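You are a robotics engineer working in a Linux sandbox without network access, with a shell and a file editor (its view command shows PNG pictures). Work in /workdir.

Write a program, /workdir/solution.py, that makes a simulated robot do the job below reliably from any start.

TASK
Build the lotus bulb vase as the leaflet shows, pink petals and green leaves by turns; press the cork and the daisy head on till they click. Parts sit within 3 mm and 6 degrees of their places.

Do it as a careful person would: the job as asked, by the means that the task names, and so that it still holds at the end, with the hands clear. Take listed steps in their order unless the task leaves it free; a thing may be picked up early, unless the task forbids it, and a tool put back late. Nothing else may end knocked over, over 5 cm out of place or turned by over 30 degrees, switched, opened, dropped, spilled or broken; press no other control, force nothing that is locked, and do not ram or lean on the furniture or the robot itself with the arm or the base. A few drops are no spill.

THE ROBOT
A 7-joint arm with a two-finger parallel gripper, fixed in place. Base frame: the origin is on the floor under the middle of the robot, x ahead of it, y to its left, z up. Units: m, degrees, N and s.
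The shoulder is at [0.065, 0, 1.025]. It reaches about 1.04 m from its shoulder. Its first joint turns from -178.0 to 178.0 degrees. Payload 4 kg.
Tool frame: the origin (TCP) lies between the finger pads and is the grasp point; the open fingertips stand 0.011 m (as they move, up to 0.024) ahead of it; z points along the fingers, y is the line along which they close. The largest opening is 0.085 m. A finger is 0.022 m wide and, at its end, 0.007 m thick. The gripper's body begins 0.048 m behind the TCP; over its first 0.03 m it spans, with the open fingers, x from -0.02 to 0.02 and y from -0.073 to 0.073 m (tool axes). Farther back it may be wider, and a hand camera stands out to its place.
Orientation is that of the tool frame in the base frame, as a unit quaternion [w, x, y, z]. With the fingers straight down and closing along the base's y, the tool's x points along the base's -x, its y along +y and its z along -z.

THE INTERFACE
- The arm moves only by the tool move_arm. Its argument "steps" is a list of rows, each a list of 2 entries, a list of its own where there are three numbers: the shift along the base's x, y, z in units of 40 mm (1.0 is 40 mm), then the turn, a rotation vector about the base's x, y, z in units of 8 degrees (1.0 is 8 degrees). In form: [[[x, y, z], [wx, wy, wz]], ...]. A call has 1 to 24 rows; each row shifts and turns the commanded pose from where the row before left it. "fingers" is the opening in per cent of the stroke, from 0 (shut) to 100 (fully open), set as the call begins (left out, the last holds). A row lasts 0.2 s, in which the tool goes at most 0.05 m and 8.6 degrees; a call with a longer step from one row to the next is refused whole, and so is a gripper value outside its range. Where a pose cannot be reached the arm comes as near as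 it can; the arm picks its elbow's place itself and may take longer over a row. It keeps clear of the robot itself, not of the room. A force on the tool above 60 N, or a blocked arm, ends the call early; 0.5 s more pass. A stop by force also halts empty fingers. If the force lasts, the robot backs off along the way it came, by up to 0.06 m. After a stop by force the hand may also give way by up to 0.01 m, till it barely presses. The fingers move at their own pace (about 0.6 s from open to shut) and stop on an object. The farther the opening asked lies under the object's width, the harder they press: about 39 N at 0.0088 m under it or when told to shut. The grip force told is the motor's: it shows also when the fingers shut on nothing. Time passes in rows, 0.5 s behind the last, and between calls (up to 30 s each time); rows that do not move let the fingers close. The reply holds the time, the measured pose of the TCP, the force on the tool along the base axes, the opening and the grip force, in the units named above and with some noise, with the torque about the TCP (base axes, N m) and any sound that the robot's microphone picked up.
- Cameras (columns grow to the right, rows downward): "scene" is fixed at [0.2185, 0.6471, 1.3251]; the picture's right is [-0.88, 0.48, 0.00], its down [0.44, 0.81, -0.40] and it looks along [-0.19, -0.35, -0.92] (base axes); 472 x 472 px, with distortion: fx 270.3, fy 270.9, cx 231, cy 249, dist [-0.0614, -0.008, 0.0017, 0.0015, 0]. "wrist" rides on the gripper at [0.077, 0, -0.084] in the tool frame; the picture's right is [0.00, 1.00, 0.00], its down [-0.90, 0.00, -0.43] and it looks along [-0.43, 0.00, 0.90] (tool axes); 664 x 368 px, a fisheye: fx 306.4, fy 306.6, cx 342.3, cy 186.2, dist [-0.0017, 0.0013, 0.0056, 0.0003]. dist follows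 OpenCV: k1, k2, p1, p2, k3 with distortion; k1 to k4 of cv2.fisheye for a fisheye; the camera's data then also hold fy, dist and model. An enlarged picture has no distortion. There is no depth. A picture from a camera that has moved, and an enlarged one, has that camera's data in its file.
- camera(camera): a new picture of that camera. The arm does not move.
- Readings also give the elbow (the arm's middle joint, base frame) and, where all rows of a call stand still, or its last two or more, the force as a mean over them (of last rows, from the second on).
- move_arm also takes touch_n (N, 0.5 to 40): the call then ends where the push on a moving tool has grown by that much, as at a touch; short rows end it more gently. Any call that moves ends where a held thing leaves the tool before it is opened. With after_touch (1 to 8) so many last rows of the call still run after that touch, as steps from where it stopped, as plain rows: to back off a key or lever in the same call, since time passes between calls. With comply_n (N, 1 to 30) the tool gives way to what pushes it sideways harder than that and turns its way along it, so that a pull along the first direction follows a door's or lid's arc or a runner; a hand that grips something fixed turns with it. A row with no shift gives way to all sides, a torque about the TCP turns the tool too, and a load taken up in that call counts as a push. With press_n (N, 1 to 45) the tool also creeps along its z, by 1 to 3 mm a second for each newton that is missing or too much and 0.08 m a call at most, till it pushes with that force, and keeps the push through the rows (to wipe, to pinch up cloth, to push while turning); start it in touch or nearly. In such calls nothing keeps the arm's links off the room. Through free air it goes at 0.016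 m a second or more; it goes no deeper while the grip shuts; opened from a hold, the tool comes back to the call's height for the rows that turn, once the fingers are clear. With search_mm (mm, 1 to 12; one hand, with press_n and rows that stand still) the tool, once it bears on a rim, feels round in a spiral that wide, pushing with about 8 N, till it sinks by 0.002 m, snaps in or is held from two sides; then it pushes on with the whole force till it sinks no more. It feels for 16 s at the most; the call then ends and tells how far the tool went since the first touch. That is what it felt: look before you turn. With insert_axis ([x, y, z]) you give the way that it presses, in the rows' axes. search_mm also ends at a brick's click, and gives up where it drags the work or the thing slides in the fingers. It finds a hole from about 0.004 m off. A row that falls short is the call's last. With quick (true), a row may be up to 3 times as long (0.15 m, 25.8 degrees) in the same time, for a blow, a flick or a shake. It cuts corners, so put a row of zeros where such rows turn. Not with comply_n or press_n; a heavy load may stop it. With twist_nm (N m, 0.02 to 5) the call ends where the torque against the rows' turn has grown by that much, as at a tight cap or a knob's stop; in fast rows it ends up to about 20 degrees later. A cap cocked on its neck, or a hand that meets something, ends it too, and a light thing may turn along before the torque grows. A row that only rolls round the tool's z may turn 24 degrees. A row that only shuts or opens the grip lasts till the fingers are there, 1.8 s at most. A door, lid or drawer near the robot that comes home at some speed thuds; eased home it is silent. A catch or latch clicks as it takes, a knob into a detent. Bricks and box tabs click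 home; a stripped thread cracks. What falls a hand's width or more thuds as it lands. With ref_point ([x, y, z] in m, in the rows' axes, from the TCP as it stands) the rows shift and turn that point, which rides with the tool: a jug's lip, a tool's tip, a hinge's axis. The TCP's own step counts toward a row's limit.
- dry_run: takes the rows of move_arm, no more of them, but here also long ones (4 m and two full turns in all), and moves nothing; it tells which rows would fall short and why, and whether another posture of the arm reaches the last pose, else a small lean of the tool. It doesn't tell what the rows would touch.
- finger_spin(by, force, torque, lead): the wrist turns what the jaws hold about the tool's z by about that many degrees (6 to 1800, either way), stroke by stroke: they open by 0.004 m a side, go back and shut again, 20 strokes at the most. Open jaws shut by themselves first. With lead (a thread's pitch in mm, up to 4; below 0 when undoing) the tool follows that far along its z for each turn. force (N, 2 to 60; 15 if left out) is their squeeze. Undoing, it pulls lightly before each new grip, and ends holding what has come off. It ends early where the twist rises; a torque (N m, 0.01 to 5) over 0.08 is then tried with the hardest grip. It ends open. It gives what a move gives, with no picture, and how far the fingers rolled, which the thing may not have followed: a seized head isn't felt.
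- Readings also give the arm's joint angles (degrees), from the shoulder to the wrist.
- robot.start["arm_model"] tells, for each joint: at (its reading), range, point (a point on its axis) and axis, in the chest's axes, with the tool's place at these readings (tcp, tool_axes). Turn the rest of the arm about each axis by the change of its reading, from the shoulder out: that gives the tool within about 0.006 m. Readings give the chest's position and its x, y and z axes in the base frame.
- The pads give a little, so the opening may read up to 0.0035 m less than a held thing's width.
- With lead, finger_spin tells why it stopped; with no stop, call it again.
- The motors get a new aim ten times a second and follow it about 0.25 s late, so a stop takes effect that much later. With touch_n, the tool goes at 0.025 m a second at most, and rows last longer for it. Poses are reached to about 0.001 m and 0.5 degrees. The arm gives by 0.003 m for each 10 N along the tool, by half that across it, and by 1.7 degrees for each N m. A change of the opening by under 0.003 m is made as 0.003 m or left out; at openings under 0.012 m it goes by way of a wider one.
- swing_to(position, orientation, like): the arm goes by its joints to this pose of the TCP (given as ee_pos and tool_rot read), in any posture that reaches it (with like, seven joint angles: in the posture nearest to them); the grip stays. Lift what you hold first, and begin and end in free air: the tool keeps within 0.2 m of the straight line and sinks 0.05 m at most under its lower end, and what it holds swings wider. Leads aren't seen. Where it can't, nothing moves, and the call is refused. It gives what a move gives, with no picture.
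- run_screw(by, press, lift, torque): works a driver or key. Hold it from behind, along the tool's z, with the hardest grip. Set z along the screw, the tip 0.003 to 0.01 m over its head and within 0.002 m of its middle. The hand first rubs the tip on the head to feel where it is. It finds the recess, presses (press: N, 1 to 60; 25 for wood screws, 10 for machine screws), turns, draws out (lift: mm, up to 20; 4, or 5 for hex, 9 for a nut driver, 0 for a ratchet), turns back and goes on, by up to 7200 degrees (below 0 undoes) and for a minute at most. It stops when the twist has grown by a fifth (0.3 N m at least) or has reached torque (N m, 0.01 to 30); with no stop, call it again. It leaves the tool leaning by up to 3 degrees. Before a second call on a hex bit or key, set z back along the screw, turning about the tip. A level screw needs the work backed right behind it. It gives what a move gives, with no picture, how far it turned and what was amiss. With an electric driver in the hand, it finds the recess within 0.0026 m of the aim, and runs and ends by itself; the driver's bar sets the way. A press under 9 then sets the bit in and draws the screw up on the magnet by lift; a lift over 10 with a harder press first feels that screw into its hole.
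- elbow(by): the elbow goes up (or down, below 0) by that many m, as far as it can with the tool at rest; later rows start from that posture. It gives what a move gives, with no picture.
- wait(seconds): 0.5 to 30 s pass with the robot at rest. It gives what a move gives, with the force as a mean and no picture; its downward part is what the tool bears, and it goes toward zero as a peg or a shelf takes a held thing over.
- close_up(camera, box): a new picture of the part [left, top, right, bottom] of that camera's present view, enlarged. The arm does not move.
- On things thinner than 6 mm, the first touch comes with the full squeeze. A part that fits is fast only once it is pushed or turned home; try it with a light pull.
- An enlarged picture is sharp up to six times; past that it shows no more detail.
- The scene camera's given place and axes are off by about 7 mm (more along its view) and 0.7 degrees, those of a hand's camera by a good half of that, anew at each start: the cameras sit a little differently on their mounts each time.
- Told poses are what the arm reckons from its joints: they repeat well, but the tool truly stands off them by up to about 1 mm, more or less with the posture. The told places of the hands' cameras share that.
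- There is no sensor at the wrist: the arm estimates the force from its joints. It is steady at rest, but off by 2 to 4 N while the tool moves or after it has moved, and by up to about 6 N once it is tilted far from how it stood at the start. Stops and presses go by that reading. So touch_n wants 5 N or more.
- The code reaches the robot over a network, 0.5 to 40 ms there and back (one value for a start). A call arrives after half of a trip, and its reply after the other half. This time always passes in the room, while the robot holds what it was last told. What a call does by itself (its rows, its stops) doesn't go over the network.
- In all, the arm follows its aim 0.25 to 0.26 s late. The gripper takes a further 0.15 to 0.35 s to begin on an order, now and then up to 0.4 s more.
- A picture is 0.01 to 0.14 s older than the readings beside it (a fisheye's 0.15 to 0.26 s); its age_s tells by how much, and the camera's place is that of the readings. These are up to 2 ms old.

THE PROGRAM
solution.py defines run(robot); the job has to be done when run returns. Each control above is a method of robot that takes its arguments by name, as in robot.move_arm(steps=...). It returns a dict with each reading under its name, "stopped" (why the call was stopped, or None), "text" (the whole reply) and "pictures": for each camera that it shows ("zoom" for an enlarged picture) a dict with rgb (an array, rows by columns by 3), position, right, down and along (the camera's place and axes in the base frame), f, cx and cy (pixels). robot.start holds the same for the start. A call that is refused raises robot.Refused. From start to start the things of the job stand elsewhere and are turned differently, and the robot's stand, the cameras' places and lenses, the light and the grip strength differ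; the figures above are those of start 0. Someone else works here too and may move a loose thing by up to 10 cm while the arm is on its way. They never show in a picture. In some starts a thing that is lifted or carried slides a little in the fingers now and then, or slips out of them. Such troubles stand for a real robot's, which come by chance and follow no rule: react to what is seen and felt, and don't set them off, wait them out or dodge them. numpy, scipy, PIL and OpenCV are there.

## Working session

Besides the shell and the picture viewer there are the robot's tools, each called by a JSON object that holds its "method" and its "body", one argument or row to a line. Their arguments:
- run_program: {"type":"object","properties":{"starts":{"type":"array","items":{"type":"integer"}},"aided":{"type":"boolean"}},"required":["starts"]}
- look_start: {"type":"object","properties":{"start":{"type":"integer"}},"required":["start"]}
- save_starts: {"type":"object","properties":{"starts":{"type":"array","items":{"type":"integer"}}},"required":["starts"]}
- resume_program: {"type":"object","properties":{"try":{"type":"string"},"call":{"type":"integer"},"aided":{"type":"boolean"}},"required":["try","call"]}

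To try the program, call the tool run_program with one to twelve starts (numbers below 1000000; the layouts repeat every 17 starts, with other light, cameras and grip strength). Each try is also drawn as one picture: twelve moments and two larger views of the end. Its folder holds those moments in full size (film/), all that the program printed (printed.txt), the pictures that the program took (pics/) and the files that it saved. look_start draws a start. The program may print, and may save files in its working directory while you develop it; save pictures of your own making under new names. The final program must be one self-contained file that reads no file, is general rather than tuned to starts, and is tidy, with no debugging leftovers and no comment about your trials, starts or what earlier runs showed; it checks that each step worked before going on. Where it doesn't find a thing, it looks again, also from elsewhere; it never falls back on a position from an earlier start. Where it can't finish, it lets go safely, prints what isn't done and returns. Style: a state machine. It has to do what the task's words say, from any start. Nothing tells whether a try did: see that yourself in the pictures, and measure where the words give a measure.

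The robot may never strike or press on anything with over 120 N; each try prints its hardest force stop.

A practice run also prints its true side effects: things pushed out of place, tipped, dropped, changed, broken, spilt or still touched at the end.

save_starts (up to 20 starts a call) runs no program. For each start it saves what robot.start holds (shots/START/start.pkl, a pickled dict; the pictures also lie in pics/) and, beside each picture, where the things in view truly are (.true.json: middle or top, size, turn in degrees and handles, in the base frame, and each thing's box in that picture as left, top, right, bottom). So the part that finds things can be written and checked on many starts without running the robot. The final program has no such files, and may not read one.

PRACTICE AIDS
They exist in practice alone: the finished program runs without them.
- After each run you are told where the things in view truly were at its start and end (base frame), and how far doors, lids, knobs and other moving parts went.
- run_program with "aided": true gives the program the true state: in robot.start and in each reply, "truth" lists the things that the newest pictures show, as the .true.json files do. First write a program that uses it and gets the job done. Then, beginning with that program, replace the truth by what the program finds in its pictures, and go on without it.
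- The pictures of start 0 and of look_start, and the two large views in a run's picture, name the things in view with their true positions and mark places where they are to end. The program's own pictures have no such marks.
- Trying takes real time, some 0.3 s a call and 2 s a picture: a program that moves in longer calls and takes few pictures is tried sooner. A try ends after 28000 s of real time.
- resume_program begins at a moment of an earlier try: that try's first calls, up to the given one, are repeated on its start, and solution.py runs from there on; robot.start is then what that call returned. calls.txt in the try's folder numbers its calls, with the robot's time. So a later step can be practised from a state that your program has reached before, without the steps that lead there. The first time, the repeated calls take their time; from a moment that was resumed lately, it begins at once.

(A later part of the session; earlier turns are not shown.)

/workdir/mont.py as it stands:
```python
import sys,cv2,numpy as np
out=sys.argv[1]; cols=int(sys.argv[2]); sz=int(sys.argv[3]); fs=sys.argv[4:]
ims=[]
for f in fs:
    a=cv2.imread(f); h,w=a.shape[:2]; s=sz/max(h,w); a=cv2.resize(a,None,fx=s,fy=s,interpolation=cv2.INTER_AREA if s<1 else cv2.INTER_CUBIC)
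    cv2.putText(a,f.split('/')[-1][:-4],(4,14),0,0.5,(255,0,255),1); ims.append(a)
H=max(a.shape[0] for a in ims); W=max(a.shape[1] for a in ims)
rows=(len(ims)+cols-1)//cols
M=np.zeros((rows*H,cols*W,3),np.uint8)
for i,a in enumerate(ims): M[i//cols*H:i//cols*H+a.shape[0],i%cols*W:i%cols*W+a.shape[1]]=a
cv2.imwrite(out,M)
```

```bash
cd /workdir && cat src/65_lookout.py src/70_job.py
```

```text
# ----------------------------------------------------------------------------------- lookout

class Lookout:
    """Takes the camera about to find things, and keeps the scene up to date."""
    SURE, LIKELY = 0.72, 0.55

    def __init__(self, planner):
        self.planner, self.arm, self.camera, self.scene = planner, planner.arm, planner.camera, planner.scene
        self.white = None

    def overview(self, bearing):
        spot = self.arm.shoulder + 0.47 * heading(bearing) + 0.095 * UP
        self.planner.travel(frame(hand_turn(bearing, tipped(bearing + 180, 30)), spot))
        self.arm.rest()
        return self.camera.wide()

    def view(self, point, radius, distance, slant, avoid=(), skip=()):
        self.planner.travel(self.planner.viewpoint(point, distance, slant, avoid, skip))
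        self.arm.rest()
        return self.camera.zoom(point, radius)

    def find_disc(self):
        """Sweeps the table until the disc shows; returns the overview that has it."""
        heights = self.arm.shoulder[2] - np.arange(0.16, 0.34, 0.015)
        for bearing in (45, 15, 75, -15, 105):
            wide = self.overview(bearing)
            rough = spot_disc(wide, self.arm.shoulder + 0.58 * heading(bearing), 0.32, heights)
            if rough.pose is None:
                continue
            close = self.camera.zoom(origin(rough.pose), 0.11)
            merit, pose = spot_disc(close, origin(rough.pose), 0.13, rough.pose[2, 3] + np.arange(-0.03, 0.031, 0.006))
            if merit > 1.3:
                self.set_disc(fit(Disc(), pose, [close], (5, 5, 8, 0.01, 0.01, 3), reaches=(5, 3, 1.5, 1))[0])
                self.white = np.median(close.sample(close.project(place(pose, circle(35 * MM, 0, 5 * MM)[0]))), 0)
                return wide
        raise Setback("the disc is nowhere to be seen")

    def set_disc(self, pose):
        self.scene.disc.pose, self.scene.table = pose, pose[2, 3] - Disc.THICKNESS

    def find_fixtures(self, overviews):
        scene = self.scene
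        scene.leaflet.pose = spot_leaflet(overviews, scene, self.white, self.arm.shoulder).pose
        for board, sighting in zip(scene.boards, spot_boards(overviews, scene, self.white)):
            board.pose = sighting.pose

    def calibrate(self):
        """Looks at the disc from all round, which tells where the camera sits and where the disc is."""
        disc, shots, sightings = self.scene.disc, [], []
        for _ in range(5):
            shot = self.view(origin(disc.pose), 0.09, 0.25, 33, [shot.eye for shot in shots], (disc,))
            merit, rough = spot_disc(shot, origin(disc.pose), 0.11, disc.pose[2, 3] + np.arange(-0.012, 0.013, 0.006))
            if merit < 1.3:
                raise Setback("the disc is not where it was")
            rough = rough @ yawed(45 * round(wrap(azimuth(disc.pose[:3, 0]) - azimuth(rough[:3, 0])) / 45))
            shots.append(shot)
            sightings.append(fit(disc.shape, rough, [shot], (5, 5, 6, 3, 3, 3), reaches=(4, 3, 1.5, 0.5, 0.3))[0])
        self.set_disc(self.camera.calibrate(shots, sightings))

    def survey(self):
        scene = self.scene
        overviews = [self.find_disc()]
        bearing = azimuth(origin(scene.disc.pose) - self.arm.shoulder)
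        overviews += [self.overview(bearing + aside) for aside in (22, -25)]
        self.find_fixtures(overviews)
        self.calibrate()
        self.find_fixtures(overviews)
        sticks, trimmings = (board.pose for board in scene.boards)
        shots = [self.view(place(sticks, 0.03 * UP), 0.15, 0.36, 25)]
        shots.append(self.view(place(sticks, 0.03 * UP), 0.15, 0.36, 25, [shots[0].eye]))
        shots += [self.view(place(trimmings, [x, y, 0.01]), 0.15, 0.36, 15)
                  for x, y in ((-0.08, -0.08), (0.08, -0.08), (0.08, 0.14), (-0.08, 0.14))]
        self.enter(shots)

    def enter(self, shots):
        """Gives the parts that have no place the best sightings in these pictures."""
        scene = self.scene
        sketches = [Sketch(shot, scene, self.white) for shot in shots]
        for large in (True, False):
            missing = {part.shape: part for part in scene.parts if part.pose is None and (part.shape is BULB) == large}
            found = [(merit, shape, pose) for shape, part in missing.items() for sketch in sketches
                     for merit, pose in sketch.sightings(part) if merit > self.SURE]
            for _, shape, pose in sorted(found, key=first, reverse=True):
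                taken = any(length(shape.middle(pose) - other.shape.middle(other.pose)) < 0.012
                            for other in scene.parts if other.pose is not None)
                unplaced = [part for part in scene.parts if part.shape is shape and part.pose is None]
                if unplaced and not taken:
                    unplaced[0].pose = pose

    def search(self, part, around):
        """Looks for a part from two sides, first round a point and then ever farther over the table."""
        scene = self.scene
        middle = np.r_[around[:2], scene.table + 0.015]
        grid = middle + 0.16 * np.array(list(product(range(-4, 5), range(-4, 5), [0])))
        reach = length((grid - self.arm.shoulder)[:, :2])
        usable = (reach > 0.3) & (reach < 0.92) & (length(grid - origin(scene.disc.pose)) < 0.55)
        for spot in sorted(grid[usable], key=lambda spot: length(spot - middle)) or [middle]:
            eyes = []
            for slant in (15, 30):
                try:
                    shot = self.view(spot, 0.14, 0.34, slant, eyes)
                except Setback:
                    break
                eyes.append(shot.eye)
                self.enter([shot])
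                if part.pose is not None:
                    return
        raise Setback(f"the {part.name} is nowhere to be seen")

    def confirm(self, part):
        """Measures a loose part anew from close by; False, and its place forgotten, if it is not there."""
        middle = part.shape.middle(part.pose)
        self.arm.rest()
        shot = self.camera.zoom(middle, part.shape.extent() + 0.015)
        sketch = Sketch(shot, self.scene, self.white)
        merit, pose = max(sketch.sightings(part, middle) + [Sighting(0.0, None)], key=first)
        part.pose = pose if merit > self.LIKELY else None
        return part.pose is not None

    def measure(self, part, guesses, slack, about=None, sunk=0):
        """Fits a part from where the hand is, trying one guess after another until it shows well."""
        shape, middle = part.shape.above(sunk), part.shape.middle(guesses[0])
        shot = self.camera.zoom(middle, part.shape.extent() + 0.008)
        sketch, screen = Sketch(shot, self.scene, self.white, middle[2]), self.scene.screen(part)
        best = Sighting(0.0, guesses[0])
        for guess in guesses:
            pose = fit(shape, guess, [shot], slack, about, screen, (3, 2, 1, 0.5, 0.3))[0]
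            merit = sketch.merits(shape, pose, self.scene.table, screen=screen)[0]
            if merit > best.merit + 0.03:
                best = Sighting(merit, pose)
            if guess is guesses[0] and merit > self.SURE:
                break
        return best


# --------------------------------------------------------------------------------------- job

# What a part is fitted to, its seats in that thing's frame, how far it slides in, how far short of the seat
# it may be let go, whether it clicks, and how far aside it is held so that the camera sees past it.
Fitting = namedtuple("Fitting", "base seats entry spare clicks aside")

FITTINGS = {
    "large ring": Fitting("disc", [frame(origin=4 * MM * UP)], 8 * MM, 0.5 * MM, False, 0.0),
    "bulb": Fitting("disc", [frame(origin=-2 * MM * UP)], 10 * MM, 0.0, False, 0.0),
    "small ring": Fitting("bulb", [frame(origin=79.5 * MM * UP)], 34 * MM, 0.7 * MM, False, 0.0),
    "cork": Fitting("bulb", [frame(origin=100 * MM * UP)], 10 * MM, MM, True, 0.015),
    "petal": Fitting("disc", [Disc.seat(slot) for slot in (0, 2, 4, 6)], Disc.SLOT_DEPTH, 0.0, False, 0.0),
    "leaf": Fitting("disc", [Disc.seat(slot) for slot in (1, 3, 5, 7)], Disc.SLOT_DEPTH, 0.0, False, 0.0),
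    "stem": Fitting("cork", [frame(origin=7 * MM * UP)], 15 * MM, 0.0, False, 0.0),
    "daisy": Fitting("stem", [frame(origin=70 * MM * UP)], 8 * MM, MM, True, 0.03),
}


class Job:
    """The state machine.  Each state is a method that returns the next state, or None at the end."""
    HOVER = 14 * MM

    def __init__(self, robot):
        self.arm, self.scene = Arm(robot), Scene()
        self.camera = Camera(self.arm)
        self.planner = Planner(self.arm, self.camera, self.scene)
        self.lookout = Lookout(self.planner)
        self.seated = {}
        self.part = self.plan = self.held = self.seat = None
        self.setbacks = 0

    @property
    def fitting(self):
        return FITTINGS[self.part.name]

    def named(self, name):
        return next(thing for thing in [self.scene.disc] + self.scene.parts if thing.name == name)

    def goal(self, part, seat):
        fitting = FITTINGS[part.name]
        return self.named(fitting.base).pose @ fitting.seats[seat]

    def free_seats(self, name):
        taken = [seat for part, seat in self.seated.items() if part.name == name]
        return [seat for seat in range(len(FITTINGS[name].seats)) if seat not in taken]

    def move_along(self, thing, pose):
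        """Gives a thing a new pose, and with it everything that is fitted to it."""
        for part in self.seated:
            if FITTINGS[part.name].base == thing.name:
                self.move_along(part, pose @ inverse(thing.pose) @ part.pose)
        thing.pose = pose

    def sight(self, base):
        """Measures a thing of the vase, and before it those that it stands on, from where the hand is."""
        scene = self.scene
        if base is scene.disc:
            slots = [2 * seat + odd for odd, name in enumerate(("petal", "leaf")) for seat in self.free_seats(name)]
            if not slots:
                return
            shot = self.camera.zoom(origin(base.pose), 0.07)
            if len(shot.outline(Disc(slots), base.pose, scene.screen(base))[0]) < 15:
                return
            pose, support = fit(Disc(slots), base.pose, [shot], (2, 2, 0.3, 0.1, 0.1, 1), screen=scene.screen(base),
                                reaches=(3, 2, 1, 0.5, 0.3))
            if support < 0.5:
                raise Setback("the disc is not where it was")
        else:
            self.sight(self.named(FITTINGS[base.name].base))
            slack = (0.3, 0.3, 0.5, 2, 2, 0.1) if base.shape is STEM else (0.5, 0.5, 0.5, 0.3, 0.3, 0.1)
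            merit, pose = self.lookout.measure(base, [base.pose], slack)
            if merit < 0.4:
                raise Setback(f"the {base.name} is not where it was")
        self.move_along(base, pose)

    def hand_for(self, back):
        """The hand's pose that holds the part this far short of its target."""
        target = self.plan.target if self.seat is None else self.goal(self.part, self.seat)
        target = self.part.shape.twin(target, self.plan.release @ self.held)
        return along(target, back) @ inverse(self.held)

    def short(self):
        """How far the held part is short of its target."""
        target = self.hand_for(0) @ self.held
        return (origin(self.arm.pose @ self.held) - origin(target)) @ axis_of(target)

    def holding(self):
        return self.held is not None and abs(self.arm.opening - self.plan.grip.width + MM) < 4 * MM

    def survey(self):
        self.scene.table = self.arm.pose[2, 3] - 0.2
        self.arm.raise_elbow()
        self.lookout.survey()
        return self.choose

    def choose(self):
        waiting = [part for part in self.scene.parts if part not in self.seated]
        if not waiting:
            return self.leave
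        alike = [part for part in waiting if part.name == waiting[0].name]
        self.part = next((part for part in alike if part.pose is not None), alike[0])
        return self.approach if self.part.pose is not None else self.locate

    def locate(self):
        self.lookout.search(self.part, origin(self.scene.disc.pose) if self.part.last is None else self.part.last)
        return self.approach

    def approach(self):
        part, planner = self.part, self.planner
        seats = self.free_seats(part.name)
        goals = [self.goal(part, seat) for seat in seats]
        plan = planner.plan(part, goals, self.fitting.spare)
        self.seat = next((seat for seat, goal in zip(seats, goals) if goal is plan.target), None)
        self.arm.grip(plan.grip.opening)
        planner.travel(along(plan.hand, -planner.BACK_OFF))
        part.last = part.shape.middle(part.pose)
        if not self.lookout.confirm(part):
            return self.locate
        hand = part.shape.twin(part.pose, plan.hand @ inverse(plan.grip.hand)) @ plan.grip.hand
        distance, angle = gap(hand, plan.hand)
        if distance > 8 * MM or angle > 10 or np.isinf(planner.effort(hand[None], (plan.grip.opening,), (part,))[0]):
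            return self.approach
        self.plan = plan._replace(hand=hand)
        return self.grasp

    def grasp(self):
        arm, part, hand = self.arm, self.part, self.plan.hand
        arm.follow([along(hand, -0.035), along(hand, -0.022)], step=0.01)
        arm.follow([along(hand, -3 * MM)], step=4 * MM, touch_n=7)
        if not arm.stopped:
            arm.settle(along(hand, -3 * MM), 0.4 * MM, axis=axis_of(hand))
            arm.follow([hand], step=1.5 * MM, touch_n=7)
        if gap(arm.pose, hand)[0] > 2 * MM:
            raise Setback(f"the fingers met something on the way to the {part.name}")
        held = inverse(arm.pose) @ part.pose
        self.held = shifted(held, [0, -place(held, origin(self.plan.grip.hand) * UP)[1], 0])
        arm.grip(self.plan.grip.width - 9 * MM)
        if not self.holding():
            raise Setback(f"the fingers missed the {part.name}")
        way = axis_of(part.pose) if tilt_of(part.pose) < 24 else UP
        if not arm.follow([shifted(arm.aim, 0.022 * way)], step=4 * MM) or not self.holding():
            raise Setback(f"the {part.name} did not come along")
        return self.carry

    def carry(self):
        arm, part = self.arm, self.part
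        fitting = self.fitting
        hover = self.hand_for(self.HOVER + (fitting.entry if self.seat is not None else 0))
        aside = shifted(hover, -fitting.aside * unit(hover[:3, 0] * [1, 1, 0]))
        self.planner.travel(aside, (part,), place_balls(self.held, part.shape.balls))
        arm.rest()
        if not self.holding():
            raise Setback(f"the {part.name} slipped out")
        part.pose = arm.pose @ self.held
        slides = [frame(turn([0, 1, 0], angle), [x * MM, 0, z * MM]) for angle in (0, -8, 8) for x, z in
                  ((0, 0), (0, 4), (0, -4), (4, 0), (-4, 0), (0, 8))]
        merit, pose = self.lookout.measure(part, [arm.pose @ slide @ self.held for slide in slides], (3, 0.4, 3, 1, 6, 4), arm.pose)
        if merit < 0.4:
            raise Setback(f"the {part.name} does not show in the fingers")
        part.pose, self.held = pose, inverse(arm.pose) @ pose
        if self.seat is None:
            return self.set_down
        self.sight(self.named(fitting.base))
        return self.insert

    def set_down(self):
        self.arm.follow([self.hand_for(6 * MM)], step=5 * MM)
        self.arm.follow([self.hand_for(-MM)], step=1.5 * MM, touch_n=5)
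        return self.release

    def insert(self):
        arm, fitting = self.arm, self.fitting
        above = self.hand_for(fitting.entry + 3 * MM)
        axis = axis_of(above @ self.held)
        arm.clicked = False
        arm.follow([along(above, -5 * MM), above], step=5 * MM)
        arm.settle(above, 0.25 * MM, origin(self.held), axis)
        arm.follow([self.hand_for(fitting.spare - MM)], step=2 * MM, touch_n=6)
        if self.holding() and self.short() > fitting.spare + 1.5 * MM:
            arm.feel_in(-axis, 2.5)
        if not self.holding():
            raise Setback(f"the {self.part.name} slipped out")
        if self.short() > fitting.spare + 3 * MM:
            raise Setback(f"the {self.part.name} does not go in")
        return self.release

    def release(self):
        arm, part = self.arm, self.part
        part.pose, self.held = arm.pose @ self.held, None
        arm.grip(self.plan.grip.opening)
        arm.follow([along(arm.aim, -0.01)], step=4 * MM)
        arm.follow([along(arm.aim, 0.01 - self.planner.BACK_OFF)], step=0.012)
        return self.check if self.seat is not None else self.approach

    def check(self):
        part, fitting = self.part, self.fitting
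        self.arm.rest()
        self.sight(self.named(fitting.base))
        goal = part.shape.twin(self.goal(part, self.seat), part.pose)
        guesses = [goal @ frame(turn([1, 0, 0], lean), back * MM * UP) for back in (0, 3, 6, 10) for lean in (0, -3, 3)]
        merit, pose = self.lookout.measure(part, guesses, (0.7, 0.7, 1.5, 2, 2, 3), sunk=fitting.entry / MM)
        part.pose = pose
        self.seated[part] = self.seat
        return self.press if fitting.clicks and not self.arm.clicked else self.choose

    def press(self):
        arm, part = self.arm, self.part
        axis = axis_of(part.pose)
        top = origin(part.pose) + axis * part.shape.profile[-1, 1]
        hands = np.array([hand_at(hand_turn(yaw), top, fingertip(0) + 3 * MM) for yaw in range(0, 360, 15)])
        costs = self.planner.effort(hands, (0,)) + np.abs(arm.posture(hands)[4] - arm.joints[6]) / 1000
        hand = hands[costs.argmin()]
        arm.grip(0)
        self.planner.travel(along(hand, -0.012))
        arm.follow([hand], step=4 * MM)
        arm.settle(hand, 0.3 * MM, fingertip(0) * UP, UP)
        arm.push(-UP, 53, 10 * MM)
        arm.follow([along(hand, -self.planner.BACK_OFF)], step=0.01)
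        if not arm.clicked:
            raise Setback(f"the {part.name} did not click")
        arm.grip(STROKE / 2)
        return self.check

    def leave(self):
        self.lookout.overview(azimuth(origin(self.scene.disc.pose) - self.arm.shoulder))

    def recover(self, setback):
        self.setbacks += 1
        if self.setbacks > 6 or self.part is None:
            return None
        arm, part = self.arm, self.part
        if self.holding():
            arm.follow([shifted(arm.aim, 0.02 * axis_of(arm.pose @ self.held))], step=4 * MM)
            return self.carry
        if part not in self.seated:
            part.last, part.pose = origin(arm.pose) if self.held is not None else part.last, None
        self.held = None
        arm.grip(max(arm.opening, 0.03))
        arm.follow([along(arm.aim, -0.03)], step=0.01)
        return self.choose


def run(robot):
    job = Job(robot)
    state = job.survey
    while state is not None:
        try:
            state = state()
        except (Setback, robot.Refused) as setback:
            state = job.recover(setback)
```

```bash
cd /workdir && cat dev/hooks.py dev/log.py dev/off.py dev/reach.py; ls runs/024_start11 | head -30; ls runs/024_start11 | wc -l
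```

```text
# ---- dev hooks
import pickle, sys
np.set_printoptions(precision=2, suppress=True, linewidth=200)
_N = [0]
def _plain(o):
    return dict(rgb=o.rgb, fisheye=o.fisheye, focal=o.focal, centre=o.centre, hand=o.hand, opening=o.opening, mount=o.camera.mount,
                lens={k: v for k, v in o.camera.lens.items()} if o.fisheye else None)
_init = Shot.__init__
def _new(self, camera, picture):
    _init(self, camera, picture); _N[0] += 1; self.n = _N[0]
    d = _plain(self); d['rgb'] = cv2.imencode('.png', self.rgb)[1]
    if d['lens']: d['lens']['rgb'] = d['lens']['rgb'].shape
    pickle.dump(d, open('shot%03d.pkl' % self.n, 'wb'))
Shot.__init__ = _new
def overlay(shot, items, name):
    im = shot.rgb[:, :, ::-1].copy()
    for shape, pose in items:
        for u in shot.project(place(pose, shot.outline(shape, pose)[0])):
            cv2.circle(im, tuple(np.round(u * 16).astype(int).tolist()), 14, (255, 255, 0), -1, cv2.LINE_AA, 4)
    cv2.imwrite('o%03d_%s.jpg' % (shot.n, name), im)

import time as _time, re as _re, functools as _ft
_LOG = open('log.txt', 'w'); _J = [None]; _C = [0]
def L(*a):
    print(*a, file=_LOG, flush=True)
class _Spy:
    def __init__(s, r): s.r = r
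    def __getattr__(s, k):
        f = getattr(s.r, k)
        if k in ('start', 'Refused'): return f
        def g(**kw):
            _C[0] += 1
            r = f(**kw)
            if k == 'move_arm':
                opts = {a: b for a, b in kw.items() if a not in ('steps', 'insert_axis')}
                extra = [l for l in r['text'].split('\n') if not _re.match(r'(time|ee_pos|tool_rot|ft_force|torque|grip_width|grasp_force|joint angles|elbow|chest|joints allow|mean force|stopped)', l)]
                if r['stopped'] or extra or set(opts) - {'fingers'} or r['grasp_force'] > 5 and opts or abs(r['ft_force'][2]) > 8:
                    L('     #%d' % _C[0], len(kw['steps']), opts, 'z%.1f' % (r['ee_pos'][2] * 1000), 'F', r['ft_force'], 'w%.1f' % (r['grip_width'] * 1000), r['grasp_force'], '|', (r['stopped'] or '').split(';')[0], '|', ' '.join(extra)[:260])
            return r
        return g
def _wrap(cls, name, post):
    f = getattr(cls, name)
    @_ft.wraps(f)
    def g(self, *a, **k):
        r = f(self, *a, **k); post(self, r, *a, **k); return r
    setattr(cls, name, g)
def _d(a, b):
    m = inverse(a) @ b
    return '%s mm %s deg' % (np.round(origin(m) * 1000, 2), np.round(np.degrees(turn_of(m[:3, :3])), 1))
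_last = [None]
_wrap(Camera, 'zoom', lambda s, r, *a, **k: _last.__setitem__(0, r))
def _post_measure(s, r, part, guesses, *a, **k):
    L('   measure', part.name, '%.2f' % r.merit, _d(guesses[0], r.pose), 'shot', _last[0].n); overlay(_last[0], [(part.shape, r.pose)], part.name.replace(' ', ''))
_wrap(Lookout, 'measure', _post_measure)
def _post_confirm(s, r, part, *a, **k):
    L('   confirm', part.name, r, '' if not r else '%s tilt %.1f moved %s' % (np.round(part.shape.middle(part.pose) * 1000, 1), tilt_of(part.pose), np.round((part.shape.middle(part.pose) - part.last) * 1000, 1)), 'shot', _last[0].n)
    if r: overlay(_last[0], [(part.shape, part.pose)], 'c_' + part.name.replace(' ', ''))
_wrap(Lookout, 'confirm', _post_confirm)
_wrap(Lookout, 'enter', lambda s, r, *a: L('   missing', [p.name for p in s.scene.parts if p.pose is None]))
_wrap(Planner, 'plan', lambda s, r, part, *a: L('   plan w%.0f cost %.2f lean %.0f->%.0f roll %.0f->%.0f final %s' % (r.grip.width * 1000, r.grip.cost, between(-axis_of(r.hand), UP), between(-axis_of(r.release), UP), s.arm.posture(r.hand)[4], s.arm.posture(r.release)[4], r.final), np.round(origin(r.grip.hand) * 1000, 1)))
_fit0 = fit
def fit(shape, guess, *a, **k):
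    r = _fit0(shape, guess, *a, **k)
    if isinstance(shape, Disc): L('   disc %.2f' % r[1], _d(guess, r[0]), 'shot', _last[0].n)
    return r
def _state(job):
    sc = job.scene; things = [sc.disc, sc.leaflet] + sc.boards + sc.parts
    return dict(things=[{k: v for k, v in vars(t).items() if k != 'shape'} for t in things], table=sc.table, mount=job.camera.mount, white=job.lookout.white,
                seated={sc.parts.index(p): s for p, s in job.seated.items()}, shoulder=job.arm.shoulder, links=job.arm.links, aim=job.arm.aim, n=_N[0], call=_C[0], lens=job.camera.lens)
def _restore(job, d):
    sc = job.scene
    for t, v in zip([sc.disc, sc.leaflet] + sc.boards + sc.parts, d['things']): vars(t).update(v)
    sc.table = d['table']; job.camera.mount = d['mount']; job.lookout.white = d['white']; job.seated = {sc.parts[i]: s for i, s in d['seated'].items()}
    job.arm.aim = d['aim']; _N[0] = d['n']; _C[0] = d['call']
def _logged(name):
    f = getattr(Job, name)
    @_ft.wraps(f)
    def g(self, *a):
        L('%s %s #%d cpu %.0f' % (name.upper(), self.part.name if self.part else '', _C[0], _time.process_time()), *a)
        if name == 'recover': print('SETBACK', _C[0], *a)
        if name == 'choose':
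            d = _state(self); d['lens'] = dict(d['lens'], rgb=np.zeros(d['lens']['rgb'].shape[:2] + (0,))); pickle.dump(d, open('ck%03d.pkl' % _C[0], 'wb'))
            if len(self.seated) >= globals().get('STOP_AFTER', 99): return None
        if name in ('release', 'recover') and self.plan is not None and self.held is not None: L('   short %.2f' % (self.short() * 1000))
        r = f(self, *a)
        if name == 'check' and self.part.pose is not None: L('   off', _d(self.part.shape.twin(self.goal(self.part, self.seat), self.part.pose), self.part.pose))
        return r
    setattr(Job, name, g)
for _n in 'survey choose locate approach grasp carry align set_down insert press push_home release check inspect leave recover back_out give_up'.split():
    if hasattr(Job, _n): _logged(_n)
_run0 = run
def run(robot):
    if 'CHECKPOINT' in globals():
        import base64; d = pickle.loads(base64.b64decode(CHECKPOINT))
        def _ainit(s, r):
            s.robot = r; s.shoulder = d['shoulder']; s.links = d['links']; s.take(r.wait(seconds=.5)); s.aim = s.pose
        def _cinit(s, arm): s.arm = arm; s.lens = d['lens']
        Arm.__init__ = _ainit; Camera.__init__ = _cinit
        def _survey(self): _restore(self, d); return self.choose
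        Job.survey = _survey
    _run0(_Spy(robot)); print('calls', _C[0], 'shots', _N[0], 'cpu %.0f' % _time.process_time())
# offline helpers: load saved shots as Shot objects
import sys, glob, pickle, types, time
src = ''.join(open(f).read() for f in sorted(glob.glob('/workdir/src/*.py')))
open('/workdir/tmp/sol.py', 'w').write(src); sys.path.insert(0, '/workdir/tmp')
from sol import *
import sol
np.set_printoptions(precision=2, suppress=True, linewidth=200)
class FakeCam(Camera):
    def __init__(s, mount): s.mount = mount; s.lens = None
def load(run, mount=None, which=None):
    cam = FakeCam(mount); shots = {}
    for f in sorted(glob.glob(run + '/shot*.pkl')):
        n = int(f[-7:-4])
        d = pickle.load(open(f, 'rb'))
        if d['lens']: cam.lens = d['lens']
        if which is not None and n not in which: continue
        s = Shot.__new__(Shot); s.rgb = cv2.imdecode(d['rgb'], 1); s.n = n
        s.camera = cam if mount is not None else FakeCam(d['mount']); s.camera.lens = cam.lens
        s.image = cv2.GaussianBlur(s.rgb.astype(np.float32), (0, 0), 0.9); s.size = np.array(s.rgb.shape[1::-1])
        for k in ('fisheye', 'focal', 'centre', 'hand', 'opening'): setattr(s, k, d[k])
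        s.extra = d; s.mask = None; shots[n] = s
    return shots
def draw(shot, items, im=None, col=(255, 255, 0), screen=None):
    im = shot.rgb[:, :, ::-1].copy() if im is None else im
    for shape, pose in items:
        for u in shot.project(place(pose, shot.outline(shape, pose, screen)[0])):
            cv2.circle(im, tuple(np.round(u * 16).astype(int).tolist()), 12, col, -1, cv2.LINE_AA, 4)
    return im
def mont(ims, cols, size, out='/workdir/tmp/m.png', labels=None):
    ims = [np.clip(a, 0, 255).astype(np.uint8) for a in ims]; ims = [a if a.ndim == 3 else cv2.cvtColor(a, cv2.COLOR_GRAY2BGR) for a in ims]
    ims = [cv2.resize(a, None, fx=size / max(a.shape[:2]), fy=size / max(a.shape[:2]), interpolation=cv2.INTER_AREA) for a in ims]
    H = max(a.shape[0] for a in ims); W = max(a.shape[1] for a in ims); M = np.zeros(((len(ims) + cols - 1) // cols * H, cols * W, 3), np.uint8)
    for i, a in enumerate(ims):
        if labels: cv2.putText(a, str(labels[i]), (4, 14), 0, .5, (255, 0, 255), 1)
        M[i // cols * H:i // cols * H + a.shape[0], i % cols * W:i % cols * W + a.shape[1]] = a
    cv2.imwrite(out, M)
from off import *
import json
class R: pass
def world(n, yaw=None):
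    r = R(); r.start = pickle.load(open(f'shots/{n}/start.pkl', 'rb')); job = Job(r); sc = job.scene
    T = [t for g in glob.glob(f'shots/{n}/pics/*.true.json') for t in (lambda j: j if isinstance(j, list) else j.get('things', j))(json.load(open(g)))]
    d = [t for t in T if 'disc' in t['name']][0]; sc.table = .76; sc.disc.pose = yawed(d['yaw'] if yaw is None else yaw, d['centre'][:2] + [.78])
    l = [t for t in T if 'leaflet' in t['name']]
    if l: sc.leaflet.pose = yawed(l[0]['yaw'], l[0]['centre'][:2] + [.76]) @ frame(origin=[0, -.0965, 0])
    for p in sc.parts[:4]: p.pose = job.goal(p, 0)
    return job
if __name__ == '__main__':
  for n in range(17):
    job = world(n); sc = job.scene; pl = job.planner; out = ''
    az = azimuth(origin(sc.disc.pose) - job.arm.shoulder)
    far = int(round(wrap(az - azimuth(sc.disc.pose[:3, 0])) / 45)); sc.disc.pose = sc.disc.pose @ yawed(45 * far)
    for parts in (sc.parts[4:8], sc.parts[8:12]):
        for k, p in enumerate(parts):
            g = job.goal(p, k); c, H = pl.holds(p, g); own = np.array([q.cost for q in p.shape.grips]); i = (c + own).argmin()
            lean = np.degrees(np.arcsin(-axis_of(H[i]) @ unit((origin(g) - origin(sc.disc.pose)) * [1, 1, 0])))
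            gp = min(sc.gaps(H[i][None], o, (p,)).min() for o in (p.shape.grips[i].opening, p.shape.grips[i].width))
            out += ' %4.1f(%3.0f,g%2.0f,e%2.0f)' % (c[i], lean, gp * 1000, job.arm.ease(H[i])) if np.isfinite(c[i]) else '      ---        '
        for k, p in enumerate(parts): p.pose = job.goal(p, k) @ frame(turn([1, 0, 0], -4))
        out += ' |'
    print('%2d r%.2f %3.0f' % (n, length((origin(sc.disc.pose) - job.arm.shoulder)[:2]), wrap(azimuth(sc.disc.pose[:3, 0]) - az)), out, flush=True)
calls.txt
ck048.pkl
ck078.pkl
ck107.pkl
ck132.pkl
ck190.pkl
ck222.pkl
ck259.pkl
ck286.pkl
ck322.pkl
ck350.pkl
ck395.pkl
ck397.pkl
ck399.pkl
ck404.pkl
ck409.pkl
ck414.pkl
ck419.pkl
film
film.png
log.txt
o016_c_largering.jpg
o017_largering.jpg
o020_largering.jpg
o021_c_bulb.jpg
o022_bulb.jpg
o025_bulb.jpg
o026_c_smallring.jpg
o027_smallring.jpg
o029_bulb.jpg
151
```

```bash
cd /workdir && ls runs/024_start11 | tr '\n' ' '; echo; sed -n '/CHOOSE cork/,$p' runs/024_start11/log.txt | cut -c1-220 | head -120
```

```text
calls.txt ck048.pkl ck078.pkl ck107.pkl ck132.pkl ck190.pkl ck222.pkl ck259.pkl ck286.pkl ck322.pkl ck350.pkl ck395.pkl ck397.pkl ck399.pkl ck404.pkl ck409.pkl ck414.pkl ck419.pkl film film.png log.txt o016_c_largering.jpg o017_largering.jpg o020_largering.jpg o021_c_bulb.jpg o022_bulb.jpg o025_bulb.jpg o026_c_smallring.jpg o027_smallring.jpg o029_bulb.jpg o031_bulb.jpg o032_smallring.jpg o033_c_cork.jpg o034_cork.jpg o036_bulb.jpg o038_bulb.jpg o039_cork.jpg o041_bulb.jpg o042_cork.jpg o043_c_petal.jpg o044_petal.jpg o047_petal.jpg o048_c_petal.jpg o049_c_petal.jpg o050_c_petal.jpg o051_petal.jpg o054_petal.jpg o055_c_petal.jpg o056_c_petal.jpg o057_petal.jpg o060_petal.jpg o061_c_petal.jpg o062_c_petal.jpg o063_petal.jpg o066_petal.jpg o067_c_leaf.jpg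 o068_c_leaf.jpg o069_leaf.jpg o072_leaf.jpg o073_c_leaf.jpg o074_c_leaf.jpg o075_c_leaf.jpg o076_leaf.jpg o079_leaf.jpg pics printed.txt shot001.pkl shot002.pkl shot003.pkl shot004.pkl shot005.pkl shot006.pkl shot007.pkl shot008.pkl shot009.pkl shot010.pkl shot011.pkl shot012.pkl shot013.pkl shot014.pkl shot015.pkl shot016.pkl shot017.pkl shot018.pkl shot019.pkl shot020.pkl shot021.pkl shot022.pkl shot023.pkl shot024.pkl shot025.pkl shot026.pkl shot027.pkl shot028.pkl shot029.pkl shot030.pkl shot031.pkl shot032.pkl shot033.pkl shot034.pkl shot035.pkl shot036.pkl shot037.pkl shot038.pkl shot039.pkl shot040.pkl shot041.pkl shot042.pkl shot043.pkl shot044.pkl shot045.pkl shot046.pkl shot047.pkl shot048.pkl shot049.pkl shot050.pkl shot051.pkl shot052.pkl shot053.pkl shot054.pkl shot055.pkl shot056.pkl shot057.pkl shot058.pkl shot059.pkl shot060.pkl shot061.pkl shot062.pkl shot063.pkl shot064.pkl shot065.pkl shot066.pkl shot067.pkl shot068.pkl shot069.pkl shot070.pkl shot071.pkl shot072.pkl shot073.pkl shot074.pkl shot075.pkl shot076.pkl shot077.pkl shot078.pkl shot079.pkl shot080.pkl shot081.pkl shot082.pkl shot083.pkl shot084.pkl solution.py 
CHOOSE cork #190 cpu 30
APPROACH petal #190 cpu 30
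   plan w18 cost 0.00 lean 3->20 roll 66->37 final True [ 0.   0.  68.1]
   confirm petal True [310.7 502.7 812.3] tilt 1.5 moved [-0.3  0.5  0. ] shot 43
GRASP petal #194 cpu 31
     #196 5 {'touch_n': 7} z839.6 F [-0.5, 0.3, 1.3] w31.6 0.0 |  | 
     #199 3 {'touch_n': 7} z836.8 F [-0.3, 1.1, 1.3] w31.6 0.0 |  | 
     #200 3 {'fingers': 10.588235294117649} z836.8 F [-0.2, 1.1, 1.3] w18.0 29.5 |  | 
CARRY petal #201 cpu 31
   measure petal 0.76 [-0.41 -1.55 -0.62] mm [0.3 0.4 0.6] deg shot 44
   disc 1.00 [0.5  0.18 0.02] mm [ 0. -0.  0.] deg shot 45
INSERT petal #205 cpu 31
     #215 10 {'touch_n': 6} z843.9 F [-0.4, 1.0, 1.2] w18.0 30.2 | stopped in row 6: the force on the tool changed by as much as was asked | 
     #216 2 {'press_n': 9, 'search_mm': 2.5} z831.2 F [-0.7, -0.8, 1.7] w18.0 29.7 | stopped in row 2: it sank and bears again, or is held from two sides | the tool went since the first touch: [-0.0002, -0.0039, -0.0119]
RELEASE petal #216 cpu 31
   short 0.06
CHECK petal #219 cpu 31
   disc 0.95 [ 0.1 -0.   0.1] mm [-0.  0.  0.] deg shot 46
   measure petal 0.77 [ 0.03  0.23 -0.34] mm [-4.   0.2 -0.2] deg shot 47
   off [ 0.03  0.23 -0.34] mm [-4.   0.2 -0.2] deg
CHOOSE petal #222 cpu 31
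APPROACH petal #222 cpu 31
   plan w18 cost 0.00 lean 4->20 roll 85->92 final True [ 0.   0.  68.1]
   confirm petal True [324.4 374.1 812.3] tilt 0.9 moved [ 0.2 -0.2  0.1] shot 48
APPROACH petal #226 cpu 32
   plan w18 cost 0.00 lean 1->20 roll 69->92 final True [ 0.   0.  68.1]
   confirm petal True [323.9 374.5 812.3] tilt 1.0 moved [-0.5  0.4 -0. ] shot 49
APPROACH petal #230 cpu 32
   plan w18 cost 0.00 lean 1->20 roll 90->92 final True [ 0.   0.  68.1]
   confirm petal True [323.5 374.6 812.2] tilt 2.4 moved [-0.4  0.1 -0.1] shot 50
GRASP petal #234 cpu 33
     #236 5 {'touch_n': 7} z839.7 F [-1.5, 0.0, 1.2] w32.0 0.0 |  | 
     #237 2 {'touch_n': 7} z837.0 F [-0.8, 0.2, 0.7] w32.0 0.0 |  | 
     #238 3 {'fingers': 10.588235294117649} z836.9 F [-0.3, -0.4, 1.6] w18.0 27.5 |  | 
CARRY petal #239 cpu 33
   measure petal 0.87 [ 0.06 -1.37 -0.56] mm [-0.1 -0.1  0. ] deg shot 51
   disc 1.00 [-0.25  0.01 -0.15] mm [-0. -0. -0.] deg shot 52
INSERT petal #243 cpu 33
     #253 10 {'touch_n': 6} z832.3 F [-0.3, -0.8, 4.9] w18.0 27.4 |  | 
RELEASE petal #253 cpu 33
   short -0.14
CHECK petal #256 cpu 33
   disc 0.99 [-0.2  -0.05 -0.13] mm [-0. -0. -0.] deg shot 53
   measure petal 0.82 [ 0.24  0.19 -0.6 ] mm [ 0.3 -0.2  0.1] deg shot 54
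   off [ 0.24  0.19 -0.6 ] mm [ 0.3 -0.2  0.1] deg
CHOOSE petal #259 cpu 33
APPROACH petal #259 cpu 33
   plan w18 cost 0.00 lean 2->20 roll 57->96 final True [ 0.   0.  68.1]
   confirm petal True [219.5 482.  812.2] tilt 0.7 moved [-0.2  0.4 -0. ] shot 55
APPROACH petal #263 cpu 33
   plan w18 cost 0.00 lean 1->20 roll 72->96 final True [ 0.   0.  68.1]
   confirm petal True [218.6 482.7 812.3] tilt 1.8 moved [-0.8  0.7  0. ] shot 56
GRASP petal #268 cpu 34
     #270 5 {'touch_n': 7} z839.9 F [-1.5, -1.3, 1.4] w32.0 0.0 |  | 
     #271 3 {'touch_n': 7} z837.1 F [0.6, -0.4, 1.0] w32.0 0.1 |  | 
     #272 3 {'fingers': 10.588235294117649} z837.0 F [-0.5, -0.3, 1.0] w18.0 27.6 |  | 
CARRY petal #273 cpu 34
   measure petal 0.75 [ 0.77 -1.03 -0.16] mm [-0.1 -0.8  0.8] deg shot 57
   disc 1.00 [ 0.45  0.31 -0.05] mm [0. 0. 0.] deg shot 58
INSERT petal #277 cpu 34
     #280 10 {'touch_n': 6} z831.5 F [-3.6, 0.1, 3.8] w18.0 27.1 |  | 
RELEASE petal #280 cpu 34
   short 0.54
CHECK petal #283 cpu 34
   disc 0.94 [ 0.29 -0.09  0.03] mm [-0.  0. -0.] deg shot 59
   measure petal 0.86 [-0.07  0.07 -0.32] mm [-4.1 -0.2  1.3] deg shot 60
   off [-0.07  0.07 -0.32] mm [-4.1 -0.2  1.3] deg
CHOOSE petal #286 cpu 34
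APPROACH petal #286 cpu 34
   plan w18 cost 0.00 lean 0->20 roll 71->150 final True [ 0.   0.  68.1]
   confirm petal True [380.8 430.1 812.2] tilt 3.1 moved [-0.8 -0.3 -0.1] shot 61
APPROACH petal #290 cpu 35
   plan w18 cost 0.05 lean 7->10 roll 72->149 final True [ 0.   3.1 67.9]
   confirm petal True [380.6 430.3 812.3] tilt 2.0 moved [-0.2  0.2  0.1] shot 62
GRASP petal #294 cpu 35
     #296 5 {'touch_n': 7} z839.9 F [-0.5, -0.1, 2.2] w32.0 0.0 |  | 
     #300 3 {'touch_n': 7} z836.4 F [-0.3, -1.9, 1.7] w32.0 0.1 |  | 
     #301 3 {'fingers': 10.588235294117649} z836.4 F [-0.1, -1.7, 2.0] w18.0 34.3 |  | 
CARRY petal #302 cpu 35
   measure petal 0.79 [ 0.11 -0.79 -1.01] mm [-0.2 -0.2 -0.1] deg shot 63
   disc 1.00 [-0.19 -0.28 -0.01] mm [0.  0.  0.1] deg shot 64
INSERT petal #306 cpu 35
     #316 10 {'touch_n': 6} z833.6 F [1.1, -2.5, 2.7] w18.0 34.5 |  | 
RELEASE petal #316 cpu 35
   short 0.84
CHECK petal #319 cpu 35
   disc 0.97 [-0.21  0.06 -0.06] mm [ 0. -0. -0.] deg shot 65
   measure petal 0.86 [ 0.15  0.08 -0.77] mm [ 0.3  0.7 -0.4] deg shot 66
   off [ 0.15  0.08 -0.77] mm [ 0.3  0.7 -0.4] deg
CHOOSE petal #322 cpu 36
APPROACH leaf #322 cpu 36
   plan w18 cost 0.05 lean 10->30 roll 82->129 final True [-0.  -3.1 45.9]
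   confirm leaf True [345.4 467.3 801.2] tilt 0.5 moved [ 0.8 -0.4 -0. ] shot 67
APPROACH leaf #326 cpu 36
   plan w18 cost 0.05 lean 9->30 roll 93->129 final True [-0.  -3.1 45.9]
   confirm leaf True [344.9 467.4 801.2] tilt 2.2 moved [-0.4  0.1 -0. ] shot 68
GRASP leaf #330 cpu 36
     #332 5 {'touch_n': 7} z817.6 F [1.1, -0.3, 2.0] w32.0 0.1 |  | 
     #335 3 {'touch_n': 7} z814.0 F [0.5, -0.5, 0.3] w32.0 0.0 |  | 
     #336 3 {'fingers': 10.588235294117649} z815.1 F [-0.1, -0.8, -0.1] w18.0 28.1 |  | 
CARRY leaf #337 cpu 36
   measure leaf 1.09 [-0.12 -0.48 -0.95] mm [-0.3  0.2  0.3] deg shot 69
   disc 1.00 [-0.01  0.18 -0.04] mm [-0.   0.   0.1] deg shot 70
INSERT leaf #341 cpu 37
     #344 10 {'touch_n': 6} z810.5 F [1.2, -1.3, 1.9] w18.0 27.7 | stopped in row 10: the force on the tool changed by as much as was asked | 
RELEASE leaf #344 cpu 37
   short 0.96
CHECK leaf #347 cpu 37
   disc 0.95 [-0.35 -0.36 -0.04] mm [-0. -0.  0.] deg shot 71
   measure leaf 0.73 [-0.02 -0.2  -0.07] mm [ 0.4 -0.1 -0.2] deg shot 72
   off [-0.02 -0.2  -0.07] mm [ 0.4 -0.1 -0.2] deg
CHOOSE leaf #350 cpu 37
APPROACH leaf #350 cpu 37
   plan w18 cost 0.20 lean 22->40 roll 45->47 final True [ 0.   6.2 45. ]
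   confirm leaf True [287.  412.9 801.3] tilt 0.4 moved [-0.2  0.6  0. ] shot 73
APPROACH leaf #354 cpu 37
   plan w18 cost 0.20 lean 20->40 roll 35->47 final True [ 0.   6.2 45. ]
   confirm leaf True [287.8 412.5 801.3] tilt 2.1 moved [ 0.8 -0.5 -0. ] shot 74
APPROACH leaf #358 cpu 38
   plan w18 cost 0.20 lean 22->40 roll 48->47 final True [ 0.   6.2 45. ]
```

View /workdir/runs/024_start11/film.png

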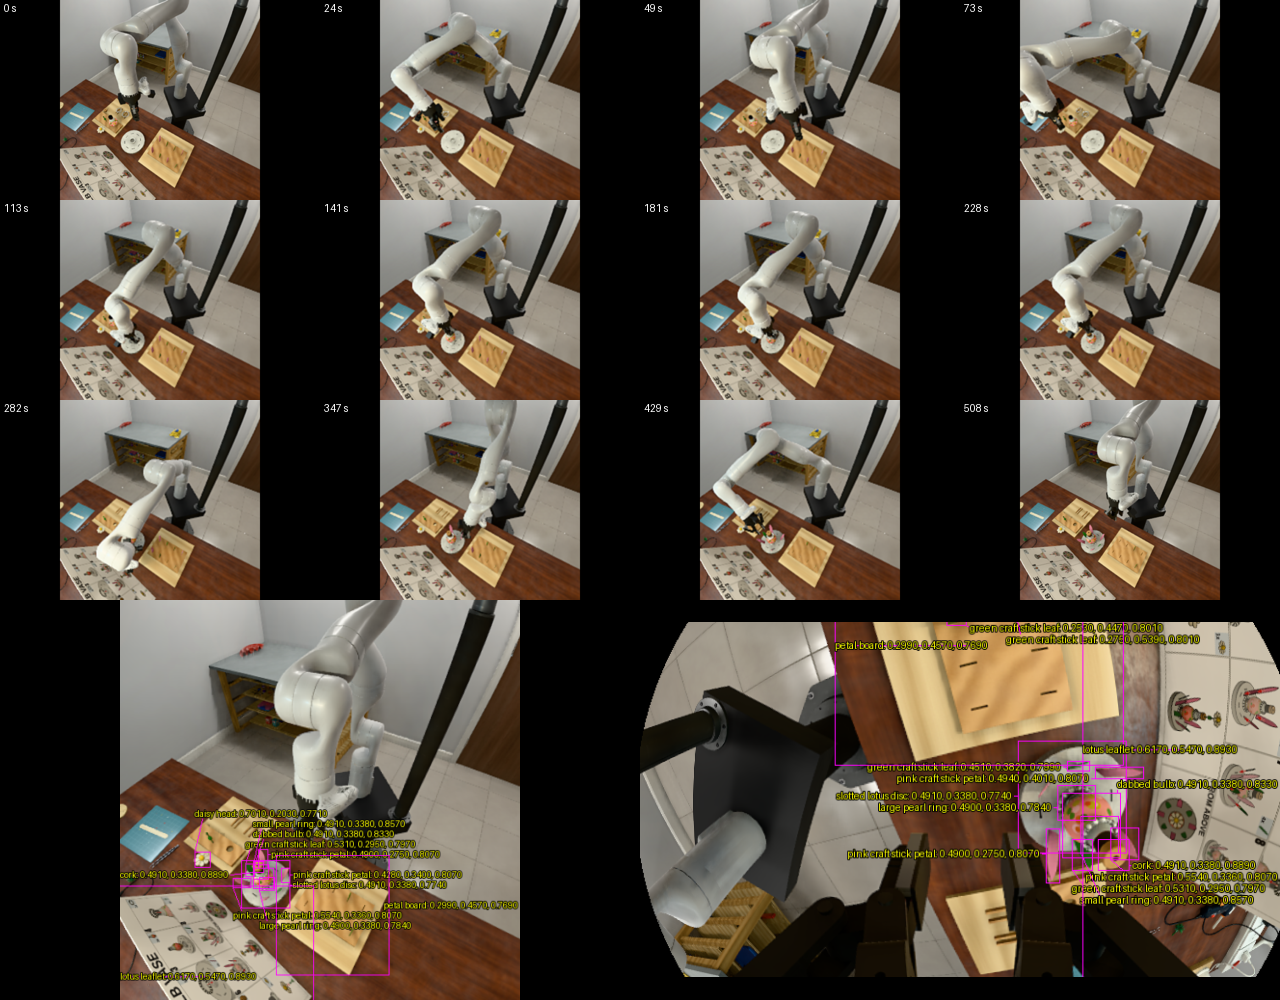

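```bash
cd /workdir/runs/024_start11 && python3 ../../mont.py ../../tmp/m.png 3 600 o043_c_petal.jpg o044_petal.jpg o047_petal.jpg o067_c_leaf.jpg o069_leaf.jpg o072_leaf.jpg
```

```text
(no output)
```

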